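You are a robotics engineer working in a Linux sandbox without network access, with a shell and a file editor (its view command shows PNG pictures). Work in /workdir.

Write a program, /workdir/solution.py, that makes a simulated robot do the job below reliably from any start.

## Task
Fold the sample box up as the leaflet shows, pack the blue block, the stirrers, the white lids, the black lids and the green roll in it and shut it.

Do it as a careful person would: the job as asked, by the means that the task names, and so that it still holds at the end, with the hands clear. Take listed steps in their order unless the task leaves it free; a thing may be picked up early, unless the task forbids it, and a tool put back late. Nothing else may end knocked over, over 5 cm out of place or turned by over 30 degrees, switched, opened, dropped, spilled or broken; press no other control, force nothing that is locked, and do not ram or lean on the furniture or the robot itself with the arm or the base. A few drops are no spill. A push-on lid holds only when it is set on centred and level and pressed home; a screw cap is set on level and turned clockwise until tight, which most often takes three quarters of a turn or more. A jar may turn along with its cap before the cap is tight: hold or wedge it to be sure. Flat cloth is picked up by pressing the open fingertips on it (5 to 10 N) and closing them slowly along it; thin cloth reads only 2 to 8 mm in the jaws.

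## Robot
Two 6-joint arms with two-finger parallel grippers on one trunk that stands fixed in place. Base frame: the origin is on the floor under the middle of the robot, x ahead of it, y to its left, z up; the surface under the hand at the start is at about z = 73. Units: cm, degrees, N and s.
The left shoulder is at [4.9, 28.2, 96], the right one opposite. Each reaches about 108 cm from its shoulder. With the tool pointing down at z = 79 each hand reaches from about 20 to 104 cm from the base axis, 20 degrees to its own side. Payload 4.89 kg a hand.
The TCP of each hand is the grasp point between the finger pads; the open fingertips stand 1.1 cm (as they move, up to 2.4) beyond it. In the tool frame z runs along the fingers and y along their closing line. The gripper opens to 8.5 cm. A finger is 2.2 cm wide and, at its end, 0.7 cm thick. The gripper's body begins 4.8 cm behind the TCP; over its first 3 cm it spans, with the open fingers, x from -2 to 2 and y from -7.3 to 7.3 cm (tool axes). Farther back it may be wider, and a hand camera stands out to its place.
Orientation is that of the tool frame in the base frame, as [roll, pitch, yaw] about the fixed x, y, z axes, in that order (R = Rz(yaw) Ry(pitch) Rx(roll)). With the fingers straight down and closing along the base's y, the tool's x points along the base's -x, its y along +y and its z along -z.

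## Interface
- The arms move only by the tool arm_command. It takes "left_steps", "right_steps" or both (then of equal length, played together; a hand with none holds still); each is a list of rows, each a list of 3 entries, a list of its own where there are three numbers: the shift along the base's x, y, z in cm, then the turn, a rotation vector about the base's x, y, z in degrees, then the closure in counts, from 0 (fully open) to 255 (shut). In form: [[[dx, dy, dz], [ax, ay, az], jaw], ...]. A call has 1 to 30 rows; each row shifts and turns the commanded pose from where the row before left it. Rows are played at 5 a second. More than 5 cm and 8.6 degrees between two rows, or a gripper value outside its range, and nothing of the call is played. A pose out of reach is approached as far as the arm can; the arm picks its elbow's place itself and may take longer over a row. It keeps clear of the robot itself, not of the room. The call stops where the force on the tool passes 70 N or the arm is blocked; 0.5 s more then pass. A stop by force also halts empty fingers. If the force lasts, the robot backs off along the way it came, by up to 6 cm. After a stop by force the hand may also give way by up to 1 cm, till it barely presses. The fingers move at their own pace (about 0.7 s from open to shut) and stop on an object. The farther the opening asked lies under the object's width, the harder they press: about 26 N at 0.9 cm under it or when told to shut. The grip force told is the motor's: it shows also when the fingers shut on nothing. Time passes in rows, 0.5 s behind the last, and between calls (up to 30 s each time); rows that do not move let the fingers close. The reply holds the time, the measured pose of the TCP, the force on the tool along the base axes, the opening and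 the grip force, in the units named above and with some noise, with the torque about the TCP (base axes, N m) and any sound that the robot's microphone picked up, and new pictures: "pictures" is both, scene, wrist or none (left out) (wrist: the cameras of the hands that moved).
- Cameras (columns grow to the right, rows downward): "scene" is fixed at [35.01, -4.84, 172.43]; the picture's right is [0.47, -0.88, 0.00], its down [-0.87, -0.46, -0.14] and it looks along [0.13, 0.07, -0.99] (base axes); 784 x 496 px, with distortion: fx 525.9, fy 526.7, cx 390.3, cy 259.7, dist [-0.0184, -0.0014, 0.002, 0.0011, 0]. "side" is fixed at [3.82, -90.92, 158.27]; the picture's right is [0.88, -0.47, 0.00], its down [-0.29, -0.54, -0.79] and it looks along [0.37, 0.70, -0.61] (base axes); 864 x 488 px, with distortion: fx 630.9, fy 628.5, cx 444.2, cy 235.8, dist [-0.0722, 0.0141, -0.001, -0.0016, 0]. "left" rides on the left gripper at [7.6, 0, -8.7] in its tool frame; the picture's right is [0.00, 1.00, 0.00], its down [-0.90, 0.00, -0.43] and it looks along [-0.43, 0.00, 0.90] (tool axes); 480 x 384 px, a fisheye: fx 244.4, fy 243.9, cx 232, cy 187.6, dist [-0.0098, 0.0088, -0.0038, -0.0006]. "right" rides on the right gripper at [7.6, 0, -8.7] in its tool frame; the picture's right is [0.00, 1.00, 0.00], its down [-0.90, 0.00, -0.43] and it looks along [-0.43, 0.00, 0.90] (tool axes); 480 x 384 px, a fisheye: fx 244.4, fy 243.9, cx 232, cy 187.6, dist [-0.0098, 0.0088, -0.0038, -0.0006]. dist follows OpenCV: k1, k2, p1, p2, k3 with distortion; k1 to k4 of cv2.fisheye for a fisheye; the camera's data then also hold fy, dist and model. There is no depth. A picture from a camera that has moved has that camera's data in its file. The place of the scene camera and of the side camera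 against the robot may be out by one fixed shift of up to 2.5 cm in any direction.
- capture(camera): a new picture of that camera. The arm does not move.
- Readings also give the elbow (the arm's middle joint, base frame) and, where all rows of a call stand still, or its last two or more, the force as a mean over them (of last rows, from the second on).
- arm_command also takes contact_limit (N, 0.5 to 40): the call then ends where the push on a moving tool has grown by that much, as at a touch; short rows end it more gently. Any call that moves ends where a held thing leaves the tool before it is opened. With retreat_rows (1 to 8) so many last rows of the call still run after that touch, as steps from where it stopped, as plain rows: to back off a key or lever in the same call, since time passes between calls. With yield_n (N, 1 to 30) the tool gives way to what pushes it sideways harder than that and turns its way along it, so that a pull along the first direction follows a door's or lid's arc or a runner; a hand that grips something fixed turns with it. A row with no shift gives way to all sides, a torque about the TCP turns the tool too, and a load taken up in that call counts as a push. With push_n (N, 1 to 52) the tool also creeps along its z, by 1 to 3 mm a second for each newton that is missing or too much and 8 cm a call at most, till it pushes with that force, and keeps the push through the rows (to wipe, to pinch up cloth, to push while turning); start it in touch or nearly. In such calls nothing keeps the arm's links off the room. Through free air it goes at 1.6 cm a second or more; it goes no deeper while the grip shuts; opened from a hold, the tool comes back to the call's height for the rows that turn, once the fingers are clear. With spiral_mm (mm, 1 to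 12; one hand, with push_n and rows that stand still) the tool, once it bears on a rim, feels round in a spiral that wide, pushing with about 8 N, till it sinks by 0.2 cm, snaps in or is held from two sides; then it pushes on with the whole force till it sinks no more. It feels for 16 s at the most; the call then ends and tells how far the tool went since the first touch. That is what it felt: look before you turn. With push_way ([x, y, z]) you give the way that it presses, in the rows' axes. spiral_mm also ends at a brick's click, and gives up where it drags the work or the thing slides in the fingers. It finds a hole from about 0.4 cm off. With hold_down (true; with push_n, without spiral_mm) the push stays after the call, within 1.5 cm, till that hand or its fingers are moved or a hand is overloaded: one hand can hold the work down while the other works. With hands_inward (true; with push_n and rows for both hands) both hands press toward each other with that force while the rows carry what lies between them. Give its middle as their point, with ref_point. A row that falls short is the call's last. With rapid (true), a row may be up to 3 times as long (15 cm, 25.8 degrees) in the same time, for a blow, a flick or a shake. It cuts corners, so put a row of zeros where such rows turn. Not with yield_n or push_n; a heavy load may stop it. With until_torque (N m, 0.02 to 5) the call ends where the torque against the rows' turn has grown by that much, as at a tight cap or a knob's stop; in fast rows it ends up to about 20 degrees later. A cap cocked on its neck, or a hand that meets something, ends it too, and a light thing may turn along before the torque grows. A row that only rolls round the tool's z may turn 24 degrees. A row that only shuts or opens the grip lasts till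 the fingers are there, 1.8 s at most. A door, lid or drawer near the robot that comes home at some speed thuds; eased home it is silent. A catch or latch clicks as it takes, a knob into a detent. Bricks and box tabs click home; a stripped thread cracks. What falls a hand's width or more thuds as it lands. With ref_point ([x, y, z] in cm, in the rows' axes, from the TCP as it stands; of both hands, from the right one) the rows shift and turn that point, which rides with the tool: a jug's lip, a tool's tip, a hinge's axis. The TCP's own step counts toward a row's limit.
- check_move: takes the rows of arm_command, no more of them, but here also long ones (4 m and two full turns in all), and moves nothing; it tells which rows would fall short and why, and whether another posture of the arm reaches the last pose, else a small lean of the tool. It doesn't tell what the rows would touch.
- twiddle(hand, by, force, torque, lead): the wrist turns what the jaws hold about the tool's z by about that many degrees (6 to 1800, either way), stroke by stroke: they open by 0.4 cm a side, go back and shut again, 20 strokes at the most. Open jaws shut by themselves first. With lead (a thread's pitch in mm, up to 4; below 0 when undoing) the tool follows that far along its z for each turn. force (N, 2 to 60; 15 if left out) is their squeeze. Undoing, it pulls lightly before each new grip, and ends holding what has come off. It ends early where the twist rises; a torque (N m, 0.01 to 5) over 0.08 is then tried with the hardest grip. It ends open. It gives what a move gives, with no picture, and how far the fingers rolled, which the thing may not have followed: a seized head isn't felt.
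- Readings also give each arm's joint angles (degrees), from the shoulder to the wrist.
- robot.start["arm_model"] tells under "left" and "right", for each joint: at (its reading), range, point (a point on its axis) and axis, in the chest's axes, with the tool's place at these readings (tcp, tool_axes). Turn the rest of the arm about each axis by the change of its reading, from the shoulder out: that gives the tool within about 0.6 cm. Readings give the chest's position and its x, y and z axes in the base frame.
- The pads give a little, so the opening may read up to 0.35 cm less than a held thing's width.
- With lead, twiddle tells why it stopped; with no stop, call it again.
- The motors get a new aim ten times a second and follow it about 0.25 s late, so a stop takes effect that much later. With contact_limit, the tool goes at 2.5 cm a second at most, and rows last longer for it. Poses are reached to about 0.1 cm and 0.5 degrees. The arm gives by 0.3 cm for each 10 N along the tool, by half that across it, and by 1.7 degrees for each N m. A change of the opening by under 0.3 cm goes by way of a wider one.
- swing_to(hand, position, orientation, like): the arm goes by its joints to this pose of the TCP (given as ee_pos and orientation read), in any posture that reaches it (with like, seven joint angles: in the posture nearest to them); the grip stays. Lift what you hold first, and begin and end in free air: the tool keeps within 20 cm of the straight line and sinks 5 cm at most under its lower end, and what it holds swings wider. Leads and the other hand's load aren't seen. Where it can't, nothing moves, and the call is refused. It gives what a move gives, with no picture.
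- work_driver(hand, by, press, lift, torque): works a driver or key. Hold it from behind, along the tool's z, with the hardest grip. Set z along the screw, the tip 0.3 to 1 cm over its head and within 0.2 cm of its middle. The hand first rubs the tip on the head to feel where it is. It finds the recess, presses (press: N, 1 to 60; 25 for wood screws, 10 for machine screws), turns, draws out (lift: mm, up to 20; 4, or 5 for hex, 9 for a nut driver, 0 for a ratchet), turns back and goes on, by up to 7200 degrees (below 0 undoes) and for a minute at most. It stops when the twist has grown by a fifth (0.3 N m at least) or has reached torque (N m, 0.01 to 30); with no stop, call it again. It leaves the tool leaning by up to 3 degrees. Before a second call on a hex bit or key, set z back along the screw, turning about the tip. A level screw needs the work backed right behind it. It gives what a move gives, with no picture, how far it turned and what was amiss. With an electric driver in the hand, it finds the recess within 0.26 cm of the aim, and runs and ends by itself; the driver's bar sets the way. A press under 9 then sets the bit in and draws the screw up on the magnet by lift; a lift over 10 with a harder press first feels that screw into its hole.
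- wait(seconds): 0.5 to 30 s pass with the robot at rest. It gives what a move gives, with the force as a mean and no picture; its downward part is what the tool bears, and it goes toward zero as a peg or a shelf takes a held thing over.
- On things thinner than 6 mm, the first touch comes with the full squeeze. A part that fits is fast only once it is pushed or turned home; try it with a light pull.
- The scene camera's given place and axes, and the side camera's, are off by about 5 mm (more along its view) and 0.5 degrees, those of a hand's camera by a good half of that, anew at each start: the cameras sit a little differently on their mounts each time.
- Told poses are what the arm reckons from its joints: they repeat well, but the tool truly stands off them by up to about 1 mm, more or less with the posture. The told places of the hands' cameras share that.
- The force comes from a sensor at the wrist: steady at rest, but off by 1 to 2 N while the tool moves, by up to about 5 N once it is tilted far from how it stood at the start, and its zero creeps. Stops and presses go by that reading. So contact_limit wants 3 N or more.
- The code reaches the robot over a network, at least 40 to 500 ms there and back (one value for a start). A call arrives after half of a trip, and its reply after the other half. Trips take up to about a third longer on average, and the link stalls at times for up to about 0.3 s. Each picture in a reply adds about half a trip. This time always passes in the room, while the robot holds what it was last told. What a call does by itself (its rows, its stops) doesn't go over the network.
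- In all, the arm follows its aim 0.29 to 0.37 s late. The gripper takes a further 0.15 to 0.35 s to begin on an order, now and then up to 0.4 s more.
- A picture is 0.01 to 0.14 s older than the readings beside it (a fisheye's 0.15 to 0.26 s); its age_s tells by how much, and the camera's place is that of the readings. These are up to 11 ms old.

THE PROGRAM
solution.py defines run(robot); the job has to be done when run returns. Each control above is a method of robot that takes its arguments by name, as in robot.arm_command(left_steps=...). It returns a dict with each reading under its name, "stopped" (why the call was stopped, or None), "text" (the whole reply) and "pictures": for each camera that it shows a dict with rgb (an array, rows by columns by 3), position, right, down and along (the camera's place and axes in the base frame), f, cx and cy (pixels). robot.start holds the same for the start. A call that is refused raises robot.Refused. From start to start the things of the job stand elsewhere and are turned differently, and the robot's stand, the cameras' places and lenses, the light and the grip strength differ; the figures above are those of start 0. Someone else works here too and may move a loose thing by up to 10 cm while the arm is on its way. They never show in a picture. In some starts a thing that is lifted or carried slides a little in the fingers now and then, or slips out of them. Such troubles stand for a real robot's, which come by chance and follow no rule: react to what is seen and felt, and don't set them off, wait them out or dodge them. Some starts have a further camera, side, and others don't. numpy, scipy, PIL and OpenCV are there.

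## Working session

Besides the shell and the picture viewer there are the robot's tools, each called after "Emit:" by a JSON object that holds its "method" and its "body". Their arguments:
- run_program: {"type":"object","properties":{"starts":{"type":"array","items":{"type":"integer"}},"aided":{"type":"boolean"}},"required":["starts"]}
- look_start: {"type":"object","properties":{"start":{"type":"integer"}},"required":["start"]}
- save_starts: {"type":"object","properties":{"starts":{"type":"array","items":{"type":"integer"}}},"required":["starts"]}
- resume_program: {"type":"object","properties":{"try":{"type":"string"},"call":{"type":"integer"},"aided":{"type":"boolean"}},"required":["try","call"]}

Start 0 reads:
t: 0.0
left_ee_pos: [65.59, 23.94, 99.71]
left_orientation: [-180.0, -0.1, -180.0]
left_ft_force: [0.0, 0.0, 0.0]
left_wrist_torque: [0.0, 0.0, 0.0]
left_grip_width: 8.52
left_grip_force: 0.1
left_joint angles: [4.5, 18.7, 0.0, 89.6, 108.3, 90.0, 4.4]
left_elbow: [19.5, 40.29, 136.31]
right_ee_pos: [54.43, -29.97, 98.54]
right_orientation: [180.0, 0.0, -180.0]
right_ft_force: [0.0, 0.0, 0.0]
right_wrist_torque: [0.0, 0.0, 0.0]
right_grip_width: 8.52
right_grip_force: 0.0
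right_joint angles: [-1.6, 2.9, 0.0, 110.7, 113.6, 90.0, -1.6]
right_elbow: [8.2, -41.41, 138.4]
chest position: [0.01, 0.02, 95.99]
chest axes: [[1.0, 0.0004, 0.0], [-0.0004, 1.0, 0.0], [0.0, 0.0, 1.0]]
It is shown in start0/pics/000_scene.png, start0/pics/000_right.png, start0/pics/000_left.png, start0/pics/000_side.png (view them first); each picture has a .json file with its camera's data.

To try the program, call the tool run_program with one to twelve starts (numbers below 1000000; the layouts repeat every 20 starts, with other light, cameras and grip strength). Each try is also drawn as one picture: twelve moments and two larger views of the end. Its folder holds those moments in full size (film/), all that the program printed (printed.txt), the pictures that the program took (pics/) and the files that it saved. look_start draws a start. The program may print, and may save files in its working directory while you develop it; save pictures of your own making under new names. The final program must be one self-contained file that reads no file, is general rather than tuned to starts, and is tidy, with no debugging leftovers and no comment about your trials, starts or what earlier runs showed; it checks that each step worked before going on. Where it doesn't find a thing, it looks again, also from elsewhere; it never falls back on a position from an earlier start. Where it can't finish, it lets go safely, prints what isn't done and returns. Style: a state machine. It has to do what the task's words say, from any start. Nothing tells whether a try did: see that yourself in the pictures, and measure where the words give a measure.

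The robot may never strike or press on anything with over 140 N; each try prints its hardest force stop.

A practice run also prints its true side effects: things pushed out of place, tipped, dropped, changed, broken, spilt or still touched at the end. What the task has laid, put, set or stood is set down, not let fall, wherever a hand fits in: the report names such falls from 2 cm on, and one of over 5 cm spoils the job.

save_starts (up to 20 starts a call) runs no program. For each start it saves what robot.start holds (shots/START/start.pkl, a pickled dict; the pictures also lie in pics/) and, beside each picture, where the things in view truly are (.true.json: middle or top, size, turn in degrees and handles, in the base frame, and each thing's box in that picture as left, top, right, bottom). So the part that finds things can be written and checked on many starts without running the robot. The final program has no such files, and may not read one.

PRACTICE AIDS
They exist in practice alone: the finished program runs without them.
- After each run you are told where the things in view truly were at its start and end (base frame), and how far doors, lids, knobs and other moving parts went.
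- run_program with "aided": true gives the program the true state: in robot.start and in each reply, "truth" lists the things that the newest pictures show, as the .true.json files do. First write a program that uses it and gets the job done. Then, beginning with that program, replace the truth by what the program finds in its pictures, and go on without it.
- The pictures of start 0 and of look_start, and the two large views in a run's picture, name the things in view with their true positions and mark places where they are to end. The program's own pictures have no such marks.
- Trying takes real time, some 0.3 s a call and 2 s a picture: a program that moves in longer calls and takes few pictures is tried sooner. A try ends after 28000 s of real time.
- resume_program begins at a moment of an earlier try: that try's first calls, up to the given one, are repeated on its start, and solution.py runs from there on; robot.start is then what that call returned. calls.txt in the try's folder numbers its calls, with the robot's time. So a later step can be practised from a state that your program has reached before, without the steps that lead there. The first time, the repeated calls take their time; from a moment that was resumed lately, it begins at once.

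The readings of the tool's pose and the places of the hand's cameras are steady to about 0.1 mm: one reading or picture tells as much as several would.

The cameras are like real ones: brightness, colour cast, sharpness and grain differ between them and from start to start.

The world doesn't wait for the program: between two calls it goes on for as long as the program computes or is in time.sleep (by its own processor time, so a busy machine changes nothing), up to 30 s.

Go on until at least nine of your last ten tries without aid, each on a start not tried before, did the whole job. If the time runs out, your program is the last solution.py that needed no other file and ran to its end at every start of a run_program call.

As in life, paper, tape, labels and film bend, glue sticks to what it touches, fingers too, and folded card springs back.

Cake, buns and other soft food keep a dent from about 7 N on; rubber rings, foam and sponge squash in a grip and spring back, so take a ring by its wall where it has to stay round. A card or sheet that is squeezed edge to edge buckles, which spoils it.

```bash
cd /workdir; ls -laR . | head -60; cat start0/pics/*.json; nproc; free -g; python3 -V
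```

```text
.:
total 16
drwxr-xr-x  4 agent agent 4096 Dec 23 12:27 .
drwxr-xr-x 22 root  root  4096 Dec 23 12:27 ..
drwxr-xr-x  2 agent agent 4096 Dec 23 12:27 pics
drwxr-xr-x  3 agent agent 4096 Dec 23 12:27 start0

./pics:
total 8
drwxr-xr-x 2 agent agent 4096 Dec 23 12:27 .
drwxr-xr-x 4 agent agent 4096 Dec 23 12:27 ..

./start0:
total 12
drwxr-xr-x 3 agent agent 4096 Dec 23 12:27 .
drwxr-xr-x 4 agent agent 4096 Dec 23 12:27 ..
drwxr-xr-x 2 agent agent 4096 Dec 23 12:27 pics

./start0/pics:
total 1692
drwxr-xr-x 2 agent agent   4096 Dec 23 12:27 .
drwxr-xr-x 3 agent agent   4096 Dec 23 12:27 ..
-rw-r--r-- 1 agent agent    270 Jan  1  1970 000_left.json
-rw-r--r-- 1 agent agent 232290 Jan  1  1970 000_left.png
-rw-r--r-- 1 agent agent    274 Jan  1  1970 000_right.json
-rw-r--r-- 1 agent agent 280252 Jan  1  1970 000_right.png
-rw-r--r-- 1 agent agent    274 Jan  1  1970 000_scene.json
-rw-r--r-- 1 agent agent 554946 Jan  1  1970 000_scene.png
-rw-r--r-- 1 agent agent    274 Jan  1  1970 000_side.json
-rw-r--r-- 1 agent agent 632428 Jan  1  1970 000_side.png
{"position": [57.99, 23.96, 108.4], "right": [0.001, 1.0, -0.0006], "down": [0.9031, -0.0006, 0.4295], "along": [0.4295, -0.001, -0.9031], "f": 244.4, "cx": 232.0, "cy": 187.6, "fy": 243.9, "dist": [-0.0098, 0.0088, -0.0038, -0.0006], "model": "fisheye", "age_s": 0.172}{"position": [46.84, -29.98, 107.15], "right": [0.0005, 1.0, -0.0006], "down": [0.9026, -0.0001, 0.4305], "along": [0.4305, -0.0008, -0.9026], "f": 244.4, "cx": 232.0, "cy": 187.6, "fy": 243.9, "dist": [-0.0098, 0.0088, -0.0038, -0.0006], "model": "fisheye", "age_s": 0.214}{"position": [35.01, -4.84, 172.43], "right": [0.4672, -0.8841, 0.0], "down": [-0.8749, -0.4623, -0.1442], "along": [0.1275, 0.0674, -0.9895], "f": 525.9, "cx": 390.3, "cy": 259.7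, "fy": 526.7, "dist": [-0.0184, -0.0014, 0.002, 0.0011, 0], "model": "radial", "age_s": 0.055}{"position": [3.82, -90.92, 158.27], "right": [0.882, -0.4712, 0.0], "down": [-0.2863, -0.5358, -0.7943], "along": [0.3743, 0.7006, -0.6075], "f": 630.9, "cx": 444.2, "cy": 235.8, "fy": 628.5, "dist": [-0.0722, 0.0141, -0.001, -0.0016, 0], "model": "radial", "age_s": 0.051}2
               total        used        free      shared  buff/cache   available
Mem:               3           0           3           0           0           3
Swap:              0           0           0
Python 3.13.15
```

View /workdir/start0/pics/000_scene.png

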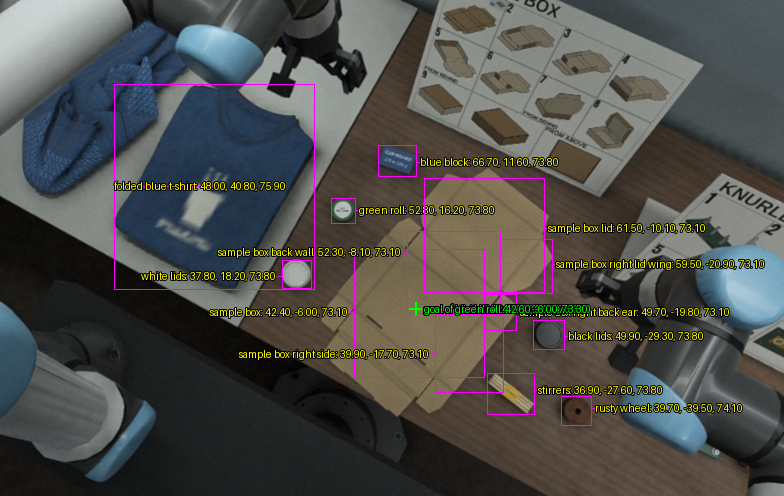

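View /workdir/start0/pics/000_right.png

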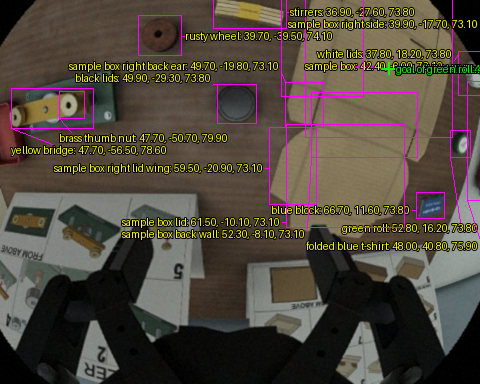

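View /workdir/start0/pics/000_left.png

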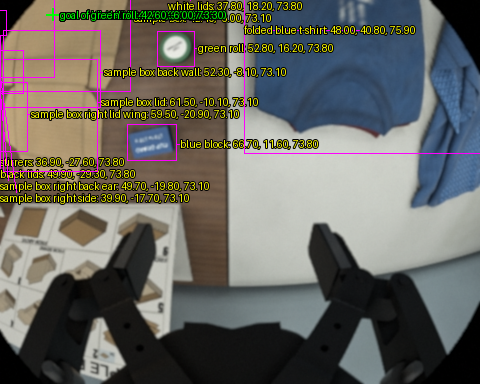

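View /workdir/start0/pics/000_side.png

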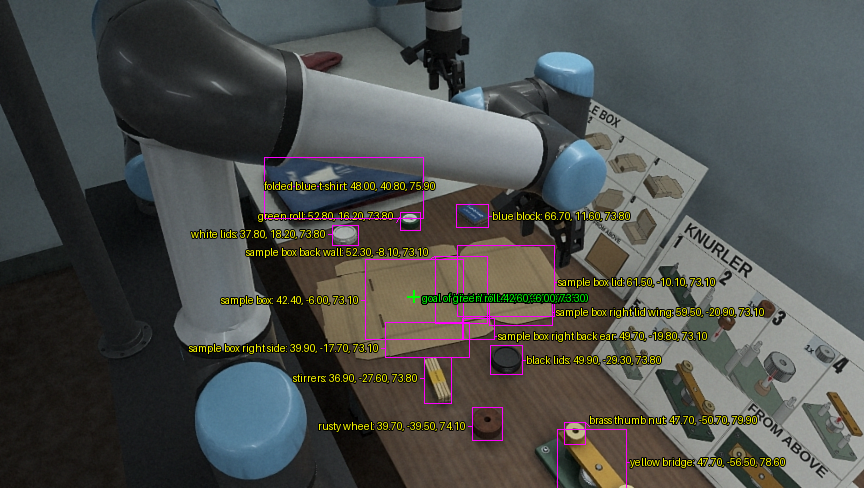

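Emit:
{"method": "save_starts", "body": {"starts": [0,1,2,3,4,5,6,7,8,9,10,11,12,13,14,15,16,17,18,19]}}

```text
shots/0: start.pkl, pics/000_scene.true.json, pics/000_right.true.json, pics/000_left.true.json, pics/000_side.true.json
shots/1: start.pkl, pics/000_scene.true.json, pics/000_right.true.json, pics/000_left.true.json, pics/000_side.true.json
shots/2: start.pkl, pics/000_scene.true.json, pics/000_right.true.json, pics/000_left.true.json, pics/000_side.true.json
shots/3: start.pkl, pics/000_scene.true.json, pics/000_right.true.json, pics/000_left.true.json, pics/000_side.true.json
shots/4: start.pkl, pics/000_scene.true.json, pics/000_right.true.json, pics/000_left.true.json, pics/000_side.true.json
shots/5: start.pkl, pics/000_scene.true.json, pics/000_right.true.json, pics/000_left.true.json, pics/000_side.true.json
shots/6: start.pkl, pics/000_scene.true.json, pics/000_right.true.json, pics/000_left.true.json, pics/000_side.true.json
shots/7: start.pkl, pics/000_scene.true.json, pics/000_right.true.json, pics/000_left.true.json, pics/000_side.true.json
shots/8: start.pkl, pics/000_scene.true.json, pics/000_right.true.json, pics/000_left.true.json, pics/000_side.true.json
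shots/9: start.pkl, pics/000_scene.true.json, pics/000_right.true.json, pics/000_left.true.json, pics/000_side.true.json
shots/10: start.pkl, pics/000_scene.true.json, pics/000_right.true.json, pics/000_left.true.json, pics/000_side.true.json
shots/11: start.pkl, pics/000_scene.true.json, pics/000_right.true.json, pics/000_left.true.json, pics/000_side.true.json
shots/12: start.pkl, pics/000_scene.true.json, pics/000_right.true.json, pics/000_left.true.json, pics/000_side.true.json
shots/13: start.pkl, pics/000_scene.true.json, pics/000_right.true.json, pics/000_left.true.json, pics/000_side.true.json
shots/14: start.pkl, pics/000_scene.true.json, pics/000_right.true.json, pics/000_left.true.json, pics/000_side.true.json
shots/15: start.pkl, pics/000_scene.true.json, pics/000_right.true.json, pics/000_left.true.json, pics/000_side.true.json
shots/16: start.pkl, pics/000_scene.true.json, pics/000_right.true.json, pics/000_left.true.json, pics/000_side.true.json
shots/17: start.pkl, pics/000_scene.true.json, pics/000_right.true.json, pics/000_left.true.json, pics/000_side.true.json
shots/18: start.pkl, pics/000_scene.true.json, pics/000_right.true.json, pics/000_left.true.json, pics/000_side.true.json
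shots/19: start.pkl, pics/000_scene.true.json, pics/000_right.true.json, pics/000_left.true.json, pics/000_side.true.json
```

```bash
cd /workdir; ls -R shots/0; cat shots/0/pics/000_scene.true.json; python3 -c "
import pickle
s=pickle.load(open('shots/0/start.pkl','rb'))
for k,v in s.items():
    if k=='pictures':
        for c,p in v.items(): print(c,{a:(b if a!='rgb' else b.shape) for a,b in p.items()})
    else: print(k,v)
"; pip list 2>/dev/null
```

```text
shots/0:
pics
start.pkl

shots/0/pics:
000_left.json
000_left.png
000_left.true.json
000_right.json
000_right.png
000_right.true.json
000_scene.json
000_scene.png
000_scene.true.json
000_side.json
000_side.png
000_side.true.json
{"time_s": 0.0, "things": [{"name": "sample box", "centre": [42.4, -6.0, 73.1], "size": [19.3, 15.3, 0.3], "yaw": -102.0, "tilt": 0, "foot_top_z": [73.0, 73.3], "box": [354, 249, 484, 377]}, {"name": "blue block", "centre": [66.7, 11.6, 73.8], "size": [6.5, 4.0, 1.6], "yaw": -81.0, "tilt": 0, "foot_top_z": [73.0, 74.6], "box": [378, 145, 416, 176]}, {"name": "sample box inside", "top": [42.6, -6.0, 73.3], "size": [16.6, 11.6], "yaw": -102.0}, {"name": "stirrers", "centre": [36.9, -27.6, 73.8], "size": [9.0, 2.3, 1.7], "yaw": 80.0, "tilt": 0, "foot_top_z": [73.0, 74.7], "box": [487, 373, 534, 414]}, {"name": "white lids", "centre": [37.8, 18.2, 73.8], "size": [5.4, 5.4, 1.7], "yaw": -96.0, "tilt": 0, "foot_top_z": [73.0, 74.7], "box": [282, 260, 311, 288]}, {"name": "black lids", "centre": [49.9, -29.3, 73.8], "size": [5.4, 5.4, 1.7], "yaw": 23.0, "tilt": 0, "foot_top_z": [73.0, 74.7], "box": [533, 320, 564, 349]}, {"name": "green roll", "centre": [52.8, 16.2, 73.8], "size": [4.5, 4.5, 1.7], "yaw": -65.0, "tilt": 0, "foot_top_z": [73.0, 74.7], "box": [331, 198, 355, 223]}, {"name": "sample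 box right lid wing", "centre": [59.5, -20.9, 73.1], "handles": [[60.3, -22.4, 73.1]], "moves": "turns", "axis": [-0.98, 0.21, 0.0], "pivot": [59.6, -19.1, 73.1], "now": 0.0, "shut_open": [90.0, 0.0], "box": [500, 239, 552, 293]}, {"name": "sample box right back ear", "centre": [49.7, -19.8, 73.1], "handles": [[51.7, -19.8, 73.1]], "moves": "turns", "axis": [-0.21, -0.98, 0.0], "pivot": [47.1, -19.3, 73.1], "now": 0.0, "shut_open": [90.0, 0.0], "box": [485, 294, 516, 330]}, {"name": "brass thumb nut", "centre": [47.7, -50.7, 79.9], "size": [3.0, 3.0, 1.6], "yaw": -90.0, "tilt": 0, "foot_top_z": [79.1, 80.7]}, {"name": "rusty wheel", "centre": [39.7, -39.5, 74.1], "size": [4.8, 4.8, 2.2], "yaw": -90.0, "tilt": 0, "foot_top_z": [73.0, 75.2], "box": [561, 396, 591, 425]}, {"name": "sample box right side", "centre": [39.9, -17.7, 73.1], "moves": "turns", "axis": [-0.98, 0.21, 0.0], "pivot": [40.4, -15.4, 73.1], "now": 0.0, "shut_open": [90.0, 0.0], "box": [435, 314, 503, 392]}, {"name": "sample box lid", "centre": [61.5, -10.1, 73.1], "moves": "turns", "axis": [-0.21, -0.98, 0.0], "pivot": [54.5, -8.6, 73.1], "now": 0.0, "shut_open": [90.0, 0.0], "box": [424, 178, 544, 292]}, {"name": "sample box back wall", "centre": [52.3, -8.1, 73.1], "moves": "turns", "axis": [-0.21, -0.98, 0.0], "pivot": [49.9, -7.6, 73.1], "now": -0.0, "shut_open": [90.0, 0.0], "box": [407, 231, 500, 313]}, {"name": "yellow bridge", "centre": [47.7, -56.5, 78.6], "size": [15.0, 3.2, 1.0], "yaw": -90.0, "tilt": 0, "foot_top_z": [78.1, 79.1]}, {"name": "folded blue t-shirt", "centre": [48.0, 40.8, 75.9], "size": [28.6, 37.2, 2.0], "yaw": -89.0, "tilt": 0, "foot_top_z": [74.6, 77.1], "box": [114, 84, 314, 289]}]}stopped None
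text t: 0.0
left_ee_pos: [65.59, 23.94, 99.71]
left_orientation: [-180.0, -0.1, -180.0]
left_ft_force: [0.0, 0.0, 0.0]
left_wrist_torque: [0.0, 0.0, 0.0]
left_grip_width: 8.52
left_grip_force: 0.1
left_joint angles: [4.5, 18.7, 0.0, 89.6, 108.3, 90.0, 4.4]
left_elbow: [19.5, 40.29, 136.31]
right_ee_pos: [54.43, -29.97, 98.54]
right_orientation: [180.0, 0.0, -180.0]
right_ft_force: [0.0, 0.0, 0.0]
right_wrist_torque: [0.0, 0.0, 0.0]
right_grip_width: 8.52
right_grip_force: 0.0
right_joint angles: [-1.6, 2.9, 0.0, 110.7, 113.6, 90.0, -1.6]
right_elbow: [8.2, -41.41, 138.4]
chest position: [0.01, 0.02, 95.99]
chest axes: [[1.0, 0.0004, 0.0], [-0.0004, 1.0, 0.0], [0.0, 0.0, 1.0]]
t 0.0
left_ee_pos [65.59, 23.94, 99.71]
left_orientation [-180.0, -0.1, -180.0]
left_ft_force [0.0, 0.0, 0.0]
left_wrist_torque [0.0, 0.0, 0.0]
left_grip_width 8.52
left_grip_force 0.1
left_joint angles [4.5, 18.7, 0.0, 89.6, 108.3, 90.0, 4.4]
left_elbow [19.5, 40.29, 136.31]
right_ee_pos [54.43, -29.97, 98.54]
right_orientation [180.0, 0.0, -180.0]
right_ft_force [0.0, 0.0, 0.0]
right_wrist_torque [0.0, 0.0, 0.0]
right_grip_width 8.52
right_grip_force 0.0
right_joint angles [-1.6, 2.9, 0.0, 110.7, 113.6, 90.0, -1.6]
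right_elbow [8.2, -41.41, 138.4]
chest position [0.01, 0.02, 95.99]
chest axes [[1.0, 0.0004, 0.0], [-0.0004, 1.0, 0.0], [0.0, 0.0, 1.0]]
scene {'position': array([ 35.01,  -4.84, 172.43]), 'right': array([ 0.4672, -0.8841,  0.    ]), 'down': array([-0.8749, -0.4623, -0.1442]), 'along': array([ 0.1275,  0.0674, -0.9895]), 'f': 525.9, 'cx': 390.3, 'cy': 259.7, 'fy': 526.7, 'dist': array([-0.0184, -0.0014,  0.002 ,  0.0011,  0.    ]), 'model': 'radial', 'age_s': 0.055, 'rgb': (496, 784, 3)}
right {'position': array([ 46.84, -29.98, 107.15]), 'right': array([ 5.e-04,  1.e+00, -6.e-04]), 'down': array([ 9.026e-01, -1.000e-04,  4.305e-01]), 'along': array([ 4.305e-01, -8.000e-04, -9.026e-01]), 'f': 244.4, 'cx': 232.0, 'cy': 187.6, 'fy': 243.9, 'dist': array([-0.0098,  0.0088, -0.0038, -0.0006]), 'model': 'fisheye', 'age_s': 0.214, 'rgb': (384, 480, 3)}
left {'position': array([ 57.99,  23.96, 108.4 ]), 'right': array([ 1.e-03,  1.e+00, -6.e-04]), 'down': array([ 9.031e-01, -6.000e-04,  4.295e-01]), 'along': array([ 0.4295, -0.001 , -0.9031]), 'f': 244.4, 'cx': 232.0, 'cy': 187.6, 'fy': 243.9, 'dist': array([-0.0098,  0.0088, -0.0038, -0.0006]), 'model': 'fisheye', 'age_s': 0.172, 'rgb': (384, 480, 3)}
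side {'position': array([  3.82, -90.92, 158.27]), 'right': array([ 0.882 , -0.4712,  0.    ]), 'down': array([-0.2863, -0.5358, -0.7943]), 'along': array([ 0.3743,  0.7006, -0.6075]), 'f': 630.9, 'cx': 444.2, 'cy': 235.8, 'fy': 628.5, 'dist': array([-0.0722,  0.0141, -0.001 , -0.0016,  0.    ]), 'model': 'radial', 'age_s': 0.051, 'rgb': (488, 864, 3)}
arm_model {'left': {'at': [4.45, 18.72, 0.0, 89.62, 108.28, 89.99, 4.44], 'range': [[-170.0, 170.0], [-95.0, 112.0], [0.0, 0.0], [2.0, 164.0], [-66.0, 273.0], [-170.0, 170.0], [-175.0, 175.0]], 'point': [[6.0, 42.0, 0.0], [4.93, 28.24, 0.0], [4.93, 28.24, 0.0], [19.55, 40.24, 40.25], [56.64, 37.36, 27.91], [55.66, 24.69, 27.91], [65.62, 23.92, 17.9]], 'axis': [[0.0, 0.0, -1.0], [0.0776, 0.997, 0.0], [0.0, 0.0, 0.0], [0.0776, 0.997, 0.0], [-0.0776, -0.997, 0.0], [0.997, -0.0776, -0.0011], [0.0011, 0.0001, 1.0]], 'slides': [False, False, False, False, False, False, False], 'tcp': [65.6, 23.92, 3.69], 'tool_axes': [[-1.0, 0.0002, 0.0011], [0.0002, 1.0, -0.0001], [-0.0011, -0.0001, -1.0]]}, 'right': {'at': [-1.64, 2.87, 0.0, 110.74, 113.61, 90.01, -1.65], 'range': [[-170.0, 170.0], [-95.0, 112.0], [0.0, 0.0], [2.0, 164.0], [-66.0, 273.0], [-170.0, 170.0], [-175.0, 175.0]], 'point': [[6.0, -42.0, 0.0], [6.4, -28.21, 0.0], [6.4, -28.21, 0.0], [8.15, -41.36, 42.45], [44.05, -42.39, 26.75], [44.42, -29.7, 26.75], [54.41, -29.98, 16.75]], 'axis': [[0.0, 0.0, 1.0], [0.0286, 0.9996, 0.0], [0.0, 0.0, 0.0], [0.0286, 0.9996, 0.0], [-0.0286, -0.9996, 0.0], [-0.9996, 0.0286, -0.0001], [0.0001, -0.0002, -1.0]], 'slides': [False, False, False, False, False, False, False], 'tcp': [54.42, -29.99, 2.54], 'tool_axes': [[-1.0, -0.0001, -0.0001], [-0.0001, 1.0, -0.0002], [0.0001, -0.0002, -1.0]]}}
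```

```bash
cd /workdir; python3 -c "
import json,pickle
for i in range(20):
    s=pickle.load(open(f'shots/{i}/start.pkl','rb'))
    print('---',i,list(s['pictures']), s['left_ee_pos'], s['right_ee_pos'], s['chest position'], s['pictures']['scene']['position'], s['pictures']['scene']['rgb'].shape, s['pictures']['scene']['f'])
    seen={}
    for c in s['pictures']:
        for t in json.load(open(f'shots/{i}/pics/000_{c}.true.json'))['things']:
            seen[t['name']]=t
    for n,t in seen.items():
        if 'moves' in t and 'sample' in n: continue
        print('   ',n,t.get('centre',t.get('top')),t.get('size'),t.get('yaw'))
"
python3 -c "
from PIL import Image
for k in range(4):
    W=Image.new('RGB',(784*2,496*3))
    for j in range(5):
        im=Image.open(f'/workdir/shots/{k*5+j}/pics/000_scene.png'); print(im.size)
        W.paste(im,((j%2)*784,(j//2)*496))
    W.save(f'/tmp/m{k}.png')
"
```

```text
--- 0 ['scene', 'right', 'left', 'side'] [65.59, 23.94, 99.71] [54.43, -29.97, 98.54] [0.01, 0.02, 95.99] [ 35.01  -4.84 172.43] (496, 784, 3) 525.9
    sample box [42.4, -6.0, 73.1] [19.3, 15.3, 0.3] -102.0
    blue block [66.7, 11.6, 73.8] [6.5, 4.0, 1.6] -81.0
    sample box inside [42.6, -6.0, 73.3] [16.6, 11.6] -102.0
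    stirrers [36.9, -27.6, 73.8] [9.0, 2.3, 1.7] 80.0
    white lids [37.8, 18.2, 73.8] [5.4, 5.4, 1.7] -96.0
    black lids [49.9, -29.3, 73.8] [5.4, 5.4, 1.7] 23.0
    green roll [52.8, 16.2, 73.8] [4.5, 4.5, 1.7] -65.0
    brass thumb nut [47.7, -50.7, 79.9] [3.0, 3.0, 1.6] -90.0
    rusty wheel [39.7, -39.5, 74.1] [4.8, 4.8, 2.2] -90.0
    yellow bridge [47.7, -56.5, 78.6] [15.0, 3.2, 1.0] -90.0
    folded blue t-shirt [48.0, 40.8, 75.9] [28.6, 37.2, 2.0] -89.0
--- 1 ['scene', 'right', 'left', 'side'] [57.66, 33.85, 104.83] [60.66, -18.52, 106.15] [0.0, 0.01, 96.01] [ 14.47   7.63 202.53] (496, 784, 3) 677.4
    sample box [39.4, 0.8, 73.1] [19.3, 15.3, 0.3] -87.0
    blue block [57.9, 25.8, 73.8] [6.5, 4.0, 1.6] 37.0
    sample box inside [39.6, 0.8, 73.3] [16.6, 11.6] -87.0
    stirrers [24.6, -20.5, 73.8] [9.0, 2.3, 1.7] -88.0
    white lids [36.1, 24.6, 73.8] [5.4, 5.4, 1.7] -102.0
    black lids [51.7, -21.9, 73.8] [5.4, 5.4, 1.7] 9.0
    green roll [44.0, 21.0, 73.8] [4.5, 4.5, 1.7] -144.0
    folded blue t-shirt [43.1, 50.8, 75.9] [28.6, 37.2, 2.0] -89.0
    leaflet [68.6, -46.5, 86.3] [42.0, 19.3, 26.5] -90.0
    folded red t-shirt [43.8, 51.1, 73.9] [28.6, 37.2, 2.0] -91.0
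    brass thumb nut [42.7, -40.7, 79.9] [3.0, 3.0, 1.6] -90.0
--- 2 ['scene', 'right', 'left', 'side'] [68.28, 35.19, 103.71] [58.27, -14.74, 103.73] [-0.01, -0.0, 95.99] [ 22.05  -4.83 167.16] (496, 784, 3) 447.3
    sample box [53.0, 3.1, 73.1] [19.3, 15.3, 0.3] -95.0
    blue block [71.4, 20.7, 73.8] [6.5, 4.0, 1.6] -137.0
    sample box inside [53.1, 3.1, 73.3] [16.6, 11.6] -95.0
    stirrers [43.7, -14.9, 73.8] [9.0, 2.3, 1.7] 164.0
    white lids [45.1, 23.0, 73.8] [5.4, 5.4, 1.7] -102.0
    black lids [52.4, -23.5, 73.8] [5.4, 5.4, 1.7] -166.0
    green roll [61.8, 19.2, 73.8] [4.5, 4.5, 1.7] 27.0
    folded blue t-shirt [58.1, 45.8, 75.9] [28.6, 37.2, 2.0] -89.0
    folded red t-shirt [58.8, 46.1, 73.9] [28.6, 37.2, 2.0] -91.0
    rusty wheel [49.7, -34.5, 74.1] [4.8, 4.8, 2.2] -90.0
--- 3 ['scene', 'right', 'left', 'side'] [53.68, 15.85, 101.83] [50.27, -24.79, 105.41] [0.0, -0.0, 96.0] [  8.36 -10.24 169.27] (496, 784, 3) 536.2
    sample box [46.6, -6.4, 73.1] [19.3, 15.3, 0.3] -105.0
    blue block [66.7, 8.3, 73.8] [6.5, 4.0, 1.6] -51.0
    sample box inside [46.8, -6.4, 73.3] [16.6, 11.6] -105.0
    stirrers [47.2, -36.1, 73.8] [9.0, 2.3, 1.7] 150.0
    white lids [32.8, 12.4, 73.8] [5.4, 5.4, 1.7] 165.0
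    black lids [57.4, -34.9, 73.8] [5.4, 5.4, 1.7] 96.0
    green roll [42.9, 14.2, 73.8] [4.5, 4.5, 1.7] -2.0
    folded blue t-shirt [48.1, 35.8, 75.9] [28.6, 37.2, 2.0] -89.0
    folded red t-shirt [48.8, 36.1, 73.9] [28.6, 37.2, 2.0] -91.0
--- 4 ['scene', 'right', 'left', 'side'] [54.21, 33.13, 104.43] [62.96, -23.66, 98.97] [-0.02, -0.01, 96.0] [ 27.83   8.62 174.41] (496, 784, 3) 570.1
    sample box [42.5, 1.1, 73.1] [19.3, 15.3, 0.3] -89.0
    blue block [62.1, 22.0, 73.8] [6.5, 4.0, 1.6] 149.0
    sample box inside [42.7, 1.1, 73.3] [16.6, 11.6] -89.0
    stirrers [27.8, -20.6, 73.8] [9.0, 2.3, 1.7] 146.0
    white lids [26.8, 22.0, 73.8] [5.4, 5.4, 1.7] -41.0
    black lids [47.7, -26.2, 73.8] [5.4, 5.4, 1.7] 142.0
    green roll [42.0, 21.1, 73.8] [4.5, 4.5, 1.7] -106.0
    leaflet [83.7, -2.2, 86.3] [42.0, 19.3, 26.5] -90.0
    folded blue t-shirt [43.1, 45.8, 75.9] [28.6, 37.2, 2.0] -89.0
    folded red t-shirt [43.8, 46.1, 73.9] [28.6, 37.2, 2.0] -91.0
    brass thumb nut [42.7, -45.7, 79.9] [3.0, 3.0, 1.6] -90.0
--- 5 ['scene', 'right', 'left', 'side'] [53.38, 34.21, 98.24] [52.32, -20.07, 106.35] [-0.01, 0.01, 96.01] [ 18.35   9.34 169.02] (496, 784, 3) 455.1
    sample box [55.7, 3.4, 73.1] [19.3, 15.3, 0.3] -77.0
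    blue block [71.6, 27.1, 73.8] [6.5, 4.0, 1.6] 0.0
    sample box inside [55.9, 3.4, 73.3] [16.6, 11.6] -77.0
    stirrers [47.8, -21.6, 73.8] [9.0, 2.3, 1.7] 160.0
    white lids [38.4, 21.1, 73.8] [5.4, 5.4, 1.7] 91.0
    black lids [72.6, -16.2, 73.8] [5.4, 5.4, 1.7] -63.0
    green roll [59.5, 25.5, 73.8] [4.5, 4.5, 1.7] 111.0
    folded blue t-shirt [58.1, 50.8, 75.9] [28.6, 37.2, 2.0] -89.0
    folded red t-shirt [58.8, 51.1, 73.9] [28.6, 37.2, 2.0] -91.0
    rusty wheel [49.7, -29.5, 74.1] [4.8, 4.8, 2.2] -90.0
    brass thumb nut [57.7, -40.7, 79.9] [3.0, 3.0, 1.6] -90.0
--- 6 ['scene', 'right', 'left', 'side'] [62.79, 32.79, 104.74] [66.05, -22.36, 99.17] [0.01, 0.02, 95.99] [ 22.49  -2.27 169.42] (496, 784, 3) 523.2
    sample box [54.2, -3.8, 73.1] [19.3, 15.3, 0.3] -84.0
    blue block [72.3, 19.1, 73.8] [6.5, 4.0, 1.6] -20.0
    sample box inside [54.3, -3.7, 73.3] [16.6, 11.6] -84.0
    stirrers [44.6, -25.2, 73.8] [9.0, 2.3, 1.7] 100.0
    white lids [41.2, 22.1, 73.8] [5.4, 5.4, 1.7] -164.0
    black lids [59.3, -25.9, 73.8] [5.4, 5.4, 1.7] -64.0
    green roll [58.3, 17.4, 73.8] [4.5, 4.5, 1.7] 78.0
    brass thumb nut [57.7, -45.7, 79.9] [3.0, 3.0, 1.6] -90.0
    folded blue t-shirt [58.1, 45.8, 75.9] [28.6, 37.2, 2.0] -89.0
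    rusty wheel [49.7, -34.5, 74.1] [4.8, 4.8, 2.2] -90.0
    folded red t-shirt [58.8, 46.1, 73.9] [28.6, 37.2, 2.0] -91.0
--- 7 ['scene', 'right', 'left', 'side'] [62.57, 32.41, 103.55] [65.63, -28.64, 104.35] [0.01, 0.0, 96.01] [ 40.89 -14.07 170.6 ] (496, 784, 3) 609.1
    sample box [66.3, -0.8, 73.1] [19.3, 15.3, 0.3] 89.0
    blue block [68.5, 20.9, 73.8] [6.5, 4.0, 1.6] -132.0
    sample box inside [66.1, -0.8, 73.3] [16.6, 11.6] 89.0
    stirrers [51.4, -21.8, 73.8] [9.0, 2.3, 1.7] -169.0
    white lids [43.9, 20.6, 73.8] [5.4, 5.4, 1.7] 157.0
    black lids [63.4, -23.8, 73.8] [5.4, 5.4, 1.7] 20.0
    green roll [52.2, 19.7, 73.8] [4.5, 4.5, 1.7] 37.0
    brass thumb nut [57.7, -45.7, 79.9] [3.0, 3.0, 1.6] -90.0
    folded blue t-shirt [58.1, 45.8, 75.9] [28.6, 37.2, 2.0] -89.0
    folded red t-shirt [58.8, 46.1, 73.9] [28.6, 37.2, 2.0] -91.0
    rusty wheel [49.7, -34.5, 74.1] [4.8, 4.8, 2.2] -90.0
    yellow bridge [57.7, -51.5, 78.6] [15.0, 3.2, 1.0] -90.0
    new wheel [57.7, -51.5, 76.9] [4.8, 4.8, 2.2] -90.0
--- 8 ['scene', 'right', 'left', 'side'] [60.38, 24.3, 104.37] [57.01, -21.51, 101.76] [0.0, 0.0, 96.0] [ 30.48   2.45 174.35] (496, 784, 3) 425.5
    sample box [42.2, 1.0, 73.1] [19.3, 15.3, 0.3] -90.0
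    blue block [54.2, 20.9, 73.8] [6.5, 4.0, 1.6] 31.0
    sample box inside [42.4, 1.0, 73.3] [16.6, 11.6] -90.0
    stirrers [53.8, -25.6, 73.8] [9.0, 2.3, 1.7] -140.0
    white lids [33.4, 20.3, 73.8] [5.4, 5.4, 1.7] -160.0
    black lids [37.3, -22.3, 73.8] [5.4, 5.4, 1.7] -55.0
    green roll [44.7, 21.7, 73.8] [4.5, 4.5, 1.7] -155.0
    brass thumb nut [47.7, -45.7, 79.9] [3.0, 3.0, 1.6] -90.0
    rusty wheel [39.7, -34.5, 74.1] [4.8, 4.8, 2.2] -90.0
--- 9 ['scene', 'right', 'left', 'side'] [55.28, 21.37, 106.52] [56.24, -29.32, 99.1] [-0.01, 0.01, 96.0] [ 30.42  13.03 171.63] (496, 784, 3) 421.4
    sample box [51.5, -2.7, 73.1] [19.3, 15.3, 0.3] -89.0
    blue block [75.1, 20.1, 73.8] [6.5, 4.0, 1.6] 71.0
    sample box inside [51.7, -2.7, 73.3] [16.6, 11.6] -89.0
    stirrers [38.3, -24.1, 73.8] [9.0, 2.3, 1.7] 81.0
    white lids [39.4, 21.3, 73.8] [5.4, 5.4, 1.7] 131.0
    black lids [59.1, -23.4, 73.8] [5.4, 5.4, 1.7] -46.0
    green roll [63.7, 17.4, 73.8] [4.5, 4.5, 1.7] 37.0
    brass thumb nut [52.7, -57.3, 79.9] [3.0, 3.0, 1.6] -90.0
    rusty wheel [44.7, -34.5, 74.1] [4.8, 4.8, 2.2] -90.0
    yellow bridge [52.7, -51.5, 78.6] [15.0, 3.2, 1.0] -90.0
    new wheel [52.7, -51.5, 76.9] [4.8, 4.8, 2.2] -90.0
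--- 10 ['scene', 'right', 'left', 'side'] [56.22, 33.52, 99.45] [54.18, -14.26, 97.92] [0.01, -0.01, 96.0] [ 21.35  -4.63 172.41] (496, 784, 3) 417.2
    sample box [39.3, 6.0, 73.1] [19.3, 15.3, 0.3] -89.0
    blue block [64.2, 25.5, 73.8] [6.5, 4.0, 1.6] -12.0
    sample box inside [39.4, 6.0, 73.3] [16.6, 11.6] -89.0
    stirrers [30.4, -18.4, 73.8] [9.0, 2.3, 1.7] 114.0
    white lids [27.5, 26.4, 73.8] [5.4, 5.4, 1.7] -149.0
    black lids [43.6, -17.6, 73.8] [5.4, 5.4, 1.7] 4.0
    green roll [37.5, 26.8, 73.8] [4.5, 4.5, 1.7] -75.0
    folded blue t-shirt [43.1, 50.8, 75.9] [28.6, 37.2, 2.0] -89.0
    folded red t-shirt [43.8, 51.1, 73.9] [28.6, 37.2, 2.0] -91.0
--- 11 ['scene', 'right', 'left', 'side'] [59.33, 31.4, 106.37] [68.15, -18.18, 98.52] [-0.02, -0.01, 96.01] [ 23.83  14.03 174.8 ] (496, 784, 3) 583.3
    sample box [45.7, 3.5, 73.1] [19.3, 15.3, 0.3] -90.0
    blue block [68.2, 27.1, 73.8] [6.5, 4.0, 1.6] 58.0
    sample box inside [45.8, 3.4, 73.3] [16.6, 11.6] -90.0
    stirrers [38.3, -22.3, 73.8] [9.0, 2.3, 1.7] -73.0
    white lids [52.6, 24.3, 73.8] [5.4, 5.4, 1.7] -61.0
    black lids [52.7, -20.1, 73.8] [5.4, 5.4, 1.7] 14.0
    green roll [35.2, 27.0, 73.8] [4.5, 4.5, 1.7] 152.0
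    brass thumb nut [52.7, -40.7, 79.9] [3.0, 3.0, 1.6] -90.0
    leaflet [78.6, -46.5, 86.3] [42.0, 19.3, 26.5] -90.0
    rusty wheel [44.7, -29.5, 74.1] [4.8, 4.8, 2.2] -90.0
--- 12 ['scene', 'right', 'left', 'side'] [60.35, 23.78, 96.88] [52.32, -20.06, 106.68] [0.0, -0.01, 96.01] [ 21.28   1.36 168.89] (496, 784, 3) 550.7
    sample box [45.1, 2.3, 73.1] [19.3, 15.3, 0.3] -100.0
    blue block [65.4, 22.5, 73.8] [6.5, 4.0, 1.6] 177.0
    sample box inside [45.3, 2.3, 73.3] [16.6, 11.6] -100.0
    stirrers [46.8, -19.1, 73.8] [9.0, 2.3, 1.7] -60.0
    white lids [45.7, 23.5, 73.8] [5.4, 5.4, 1.7] -85.0
    black lids [61.9, -29.7, 73.8] [5.4, 5.4, 1.7] 75.0
    green roll [55.3, 21.9, 73.8] [4.5, 4.5, 1.7] 41.0
    folded blue t-shirt [53.1, 45.8, 75.9] [28.6, 37.2, 2.0] -89.0
    folded red t-shirt [53.8, 46.1, 73.9] [28.6, 37.2, 2.0] -91.0
--- 13 ['scene', 'right', 'left', 'side'] [68.9, 40.27, 96.5] [55.16, -10.2, 98.03] [0.01, -0.02, 96.0] [ 32.11  18.23 170.96] (496, 784, 3) 532.8
    sample box [54.0, 5.8, 73.1] [19.3, 15.3, 0.3] -124.0
    blue block [76.3, 25.9, 73.8] [6.5, 4.0, 1.6] -97.0
    sample box inside [54.1, 5.7, 73.3] [16.6, 11.6] -124.0
    stirrers [47.1, -12.8, 73.8] [9.0, 2.3, 1.7] -175.0
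    white lids [45.7, 25.8, 73.8] [5.4, 5.4, 1.7] -112.0
    black lids [45.0, -28.0, 73.8] [5.4, 5.4, 1.7] 34.0
    green roll [66.6, 24.4, 73.8] [4.5, 4.5, 1.7] 65.0
    folded blue t-shirt [63.1, 50.8, 75.9] [28.6, 37.2, 2.0] -89.0
    folded red t-shirt [63.8, 51.1, 73.9] [28.6, 37.2, 2.0] -91.0
    rusty wheel [54.7, -29.5, 74.1] [4.8, 4.8, 2.2] -90.0
--- 14 ['scene', 'right', 'left', 'side'] [53.77, 28.31, 100.35] [66.48, -28.53, 97.25] [0.01, -0.0, 96.01] [ 31.84   9.76 175.99] (496, 784, 3) 467.0
    sample box [44.7, 2.4, 73.1] [19.3, 15.3, 0.3] -88.0
    blue block [55.0, 22.3, 73.8] [6.5, 4.0, 1.6] -165.0
    sample box inside [44.8, 2.4, 73.3] [16.6, 11.6] -88.0
    stirrers [44.3, -24.6, 73.8] [9.0, 2.3, 1.7] -86.0
    white lids [41.7, 22.7, 73.8] [5.4, 5.4, 1.7] 107.0
    black lids [51.0, -18.0, 73.8] [5.4, 5.4, 1.7] 159.0
    green roll [28.8, 20.7, 73.8] [4.5, 4.5, 1.7] 69.0
    leaflet [73.6, -51.5, 86.3] [42.0, 19.3, 26.5] -90.0
    folded blue t-shirt [48.0, 45.8, 75.9] [28.6, 37.2, 2.0] -89.0
    brass thumb nut [47.7, -45.7, 79.9] [3.0, 3.0, 1.6] -90.0
    folded red t-shirt [48.7, 46.1, 73.9] [28.6, 37.2, 2.0] -91.0
--- 15 ['scene', 'right', 'left', 'side'] [51.31, 30.81, 98.67] [62.7, -25.46, 101.18] [-0.01, -0.0, 96.01] [ 15.02  -9.43 169.41] (496, 784, 3) 600.9
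    sample box [47.2, 4.2, 73.1] [19.3, 15.3, 0.3] -63.0
    blue block [51.1, 26.5, 73.8] [6.5, 4.0, 1.6] 174.0
    sample box inside [47.3, 4.3, 73.3] [16.6, 11.6] -63.0
    stirrers [38.4, -20.6, 73.8] [9.0, 2.3, 1.7] 94.0
    white lids [41.2, 23.8, 73.8] [5.4, 5.4, 1.7] 107.0
    black lids [63.8, -22.8, 73.8] [5.4, 5.4, 1.7] -179.0
    green roll [33.5, 21.6, 73.8] [4.5, 4.5, 1.7] 80.0
    brass thumb nut [52.7, -40.7, 79.9] [3.0, 3.0, 1.6] -90.0
    folded blue t-shirt [53.1, 50.8, 75.9] [28.6, 37.2, 2.0] -89.0
    folded red t-shirt [53.8, 51.1, 73.9] [28.6, 37.2, 2.0] -91.0
    yellow bridge [52.7, -46.5, 78.6] [15.0, 3.2, 1.0] -90.0
    leaflet [78.6, -46.5, 86.3] [42.0, 19.3, 26.5] -90.0
    rusty wheel [44.7, -29.5, 74.1] [4.8, 4.8, 2.2] -90.0
--- 16 ['scene', 'right', 'left', 'side'] [54.66, 46.66, 105.33] [55.05, -10.47, 102.53] [-0.01, 0.02, 96.01] [ 16.54  18.93 168.69] (496, 784, 3) 597.0
    sample box [46.9, 10.2, 73.1] [19.3, 15.3, 0.3] -62.0
    blue block [77.6, 31.6, 73.8] [6.5, 4.0, 1.6] 156.0
    sample box inside [47.1, 10.3, 73.3] [16.6, 11.6] -62.0
    stirrers [41.7, -14.2, 73.8] [9.0, 2.3, 1.7] -95.0
    white lids [37.0, 29.1, 73.8] [5.4, 5.4, 1.7] -94.0
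    black lids [61.3, -14.6, 73.8] [5.4, 5.4, 1.7] 86.0
    green roll [57.2, 33.2, 73.8] [4.5, 4.5, 1.7] -42.0
    folded blue t-shirt [53.1, 55.8, 75.9] [28.6, 37.2, 2.0] -89.0
    folded red t-shirt [53.8, 56.1, 73.9] [28.6, 37.2, 2.0] -91.0
    rusty wheel [44.7, -24.5, 74.1] [4.8, 4.8, 2.2] -90.0
    brass thumb nut [52.7, -35.7, 79.9] [3.0, 3.0, 1.6] -90.0
--- 17 ['scene', 'right', 'left', 'side'] [49.88, 51.51, 99.73] [55.99, -2.71, 105.08] [-0.01, -0.0, 96.02] [ 28.52  16.11 175.23] (496, 784, 3) 561.8
    sample box [40.2, 11.1, 73.1] [19.3, 15.3, 0.3] -90.0
    blue block [58.0, 29.9, 73.8] [6.5, 4.0, 1.6] 24.0
    sample box inside [40.4, 11.1, 73.3] [16.6, 11.6] -90.0
    stirrers [29.0, -11.6, 73.8] [9.0, 2.3, 1.7] -119.0
    white lids [30.7, 31.5, 73.8] [5.4, 5.4, 1.7] 135.0
    black lids [37.4, -11.3, 73.8] [5.4, 5.4, 1.7] -86.0
    green roll [40.8, 30.5, 73.8] [4.5, 4.5, 1.7] 1.0
    folded blue t-shirt [43.1, 55.8, 75.9] [28.6, 37.2, 2.0] -89.0
    folded red t-shirt [43.8, 56.1, 73.9] [28.6, 37.2, 2.0] -91.0
    leaflet [83.1, 9.5, 86.3] [42.0, 19.3, 26.5] -89.0
--- 18 ['scene', 'right', 'left', 'side'] [51.77, 21.51, 103.55] [59.22, -32.17, 106.07] [0.0, -0.0, 96.01] [ 28.64  -3.77 175.63] (496, 784, 3) 415.7
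    sample box [46.4, -3.5, 73.1] [19.3, 15.3, 0.3] -87.0
    blue block [56.1, 13.4, 73.8] [6.5, 4.0, 1.6] 178.0
    sample box inside [46.6, -3.5, 73.3] [16.6, 11.6] -87.0
    stirrers [59.2, -23.9, 73.8] [9.0, 2.3, 1.7] -46.0
    white lids [26.8, 11.5, 73.8] [5.4, 5.4, 1.7] -41.0
    black lids [36.9, -32.6, 73.8] [5.4, 5.4, 1.7] 174.0
    green roll [44.3, 14.4, 73.8] [4.5, 4.5, 1.7] 41.0
    folded blue t-shirt [48.0, 35.8, 75.9] [28.6, 37.2, 2.0] -89.0
    folded red t-shirt [48.8, 36.1, 73.9] [28.6, 37.2, 2.0] -91.0
    brass thumb nut [47.7, -55.7, 79.9] [3.0, 3.0, 1.6] -90.0
--- 19 ['scene', 'right', 'left', 'side'] [63.92, 28.01, 98.2] [71.69, -35.32, 99.72] [0.01, 0.02, 96.0] [ 20.36  -2.65 173.87] (496, 784, 3) 457.2
    sample box [47.3, -1.7, 73.1] [19.3, 15.3, 0.3] -67.0
    blue block [66.9, 22.0, 73.8] [6.5, 4.0, 1.6] 172.0
    sample box inside [47.5, -1.6, 73.3] [16.6, 11.6] -67.0
    stirrers [33.9, -26.2, 73.8] [9.0, 2.3, 1.7] 109.0
    white lids [34.1, 18.4, 73.8] [5.4, 5.4, 1.7] 12.0
    black lids [56.1, -22.9, 73.8] [5.4, 5.4, 1.7] -77.0
    green roll [42.7, 19.6, 73.8] [4.5, 4.5, 1.7] 18.0
    leaflet [78.6, -51.5, 86.3] [42.0, 19.3, 26.5] -90.0
    brass thumb nut [52.7, -45.7, 79.9] [3.0, 3.0, 1.6] -90.0
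    folded blue t-shirt [53.0, 45.8, 75.9] [28.6, 37.2, 2.0] -89.0
    folded red t-shirt [53.7, 46.1, 73.9] [28.6, 37.2, 2.0] -91.0
    yellow bridge [52.7, -51.5, 78.6] [15.0, 3.2, 1.0] -90.0
(784, 496)
(784, 496)
(784, 496)
(784, 496)
(784, 496)
(784, 496)
(784, 496)
(784, 496)
(784, 496)
(784, 496)
(784, 496)
(784, 496)
(784, 496)
(784, 496)
(784, 496)
(784, 496)
(784, 496)
(784, 496)
(784, 496)
(784, 496)
```

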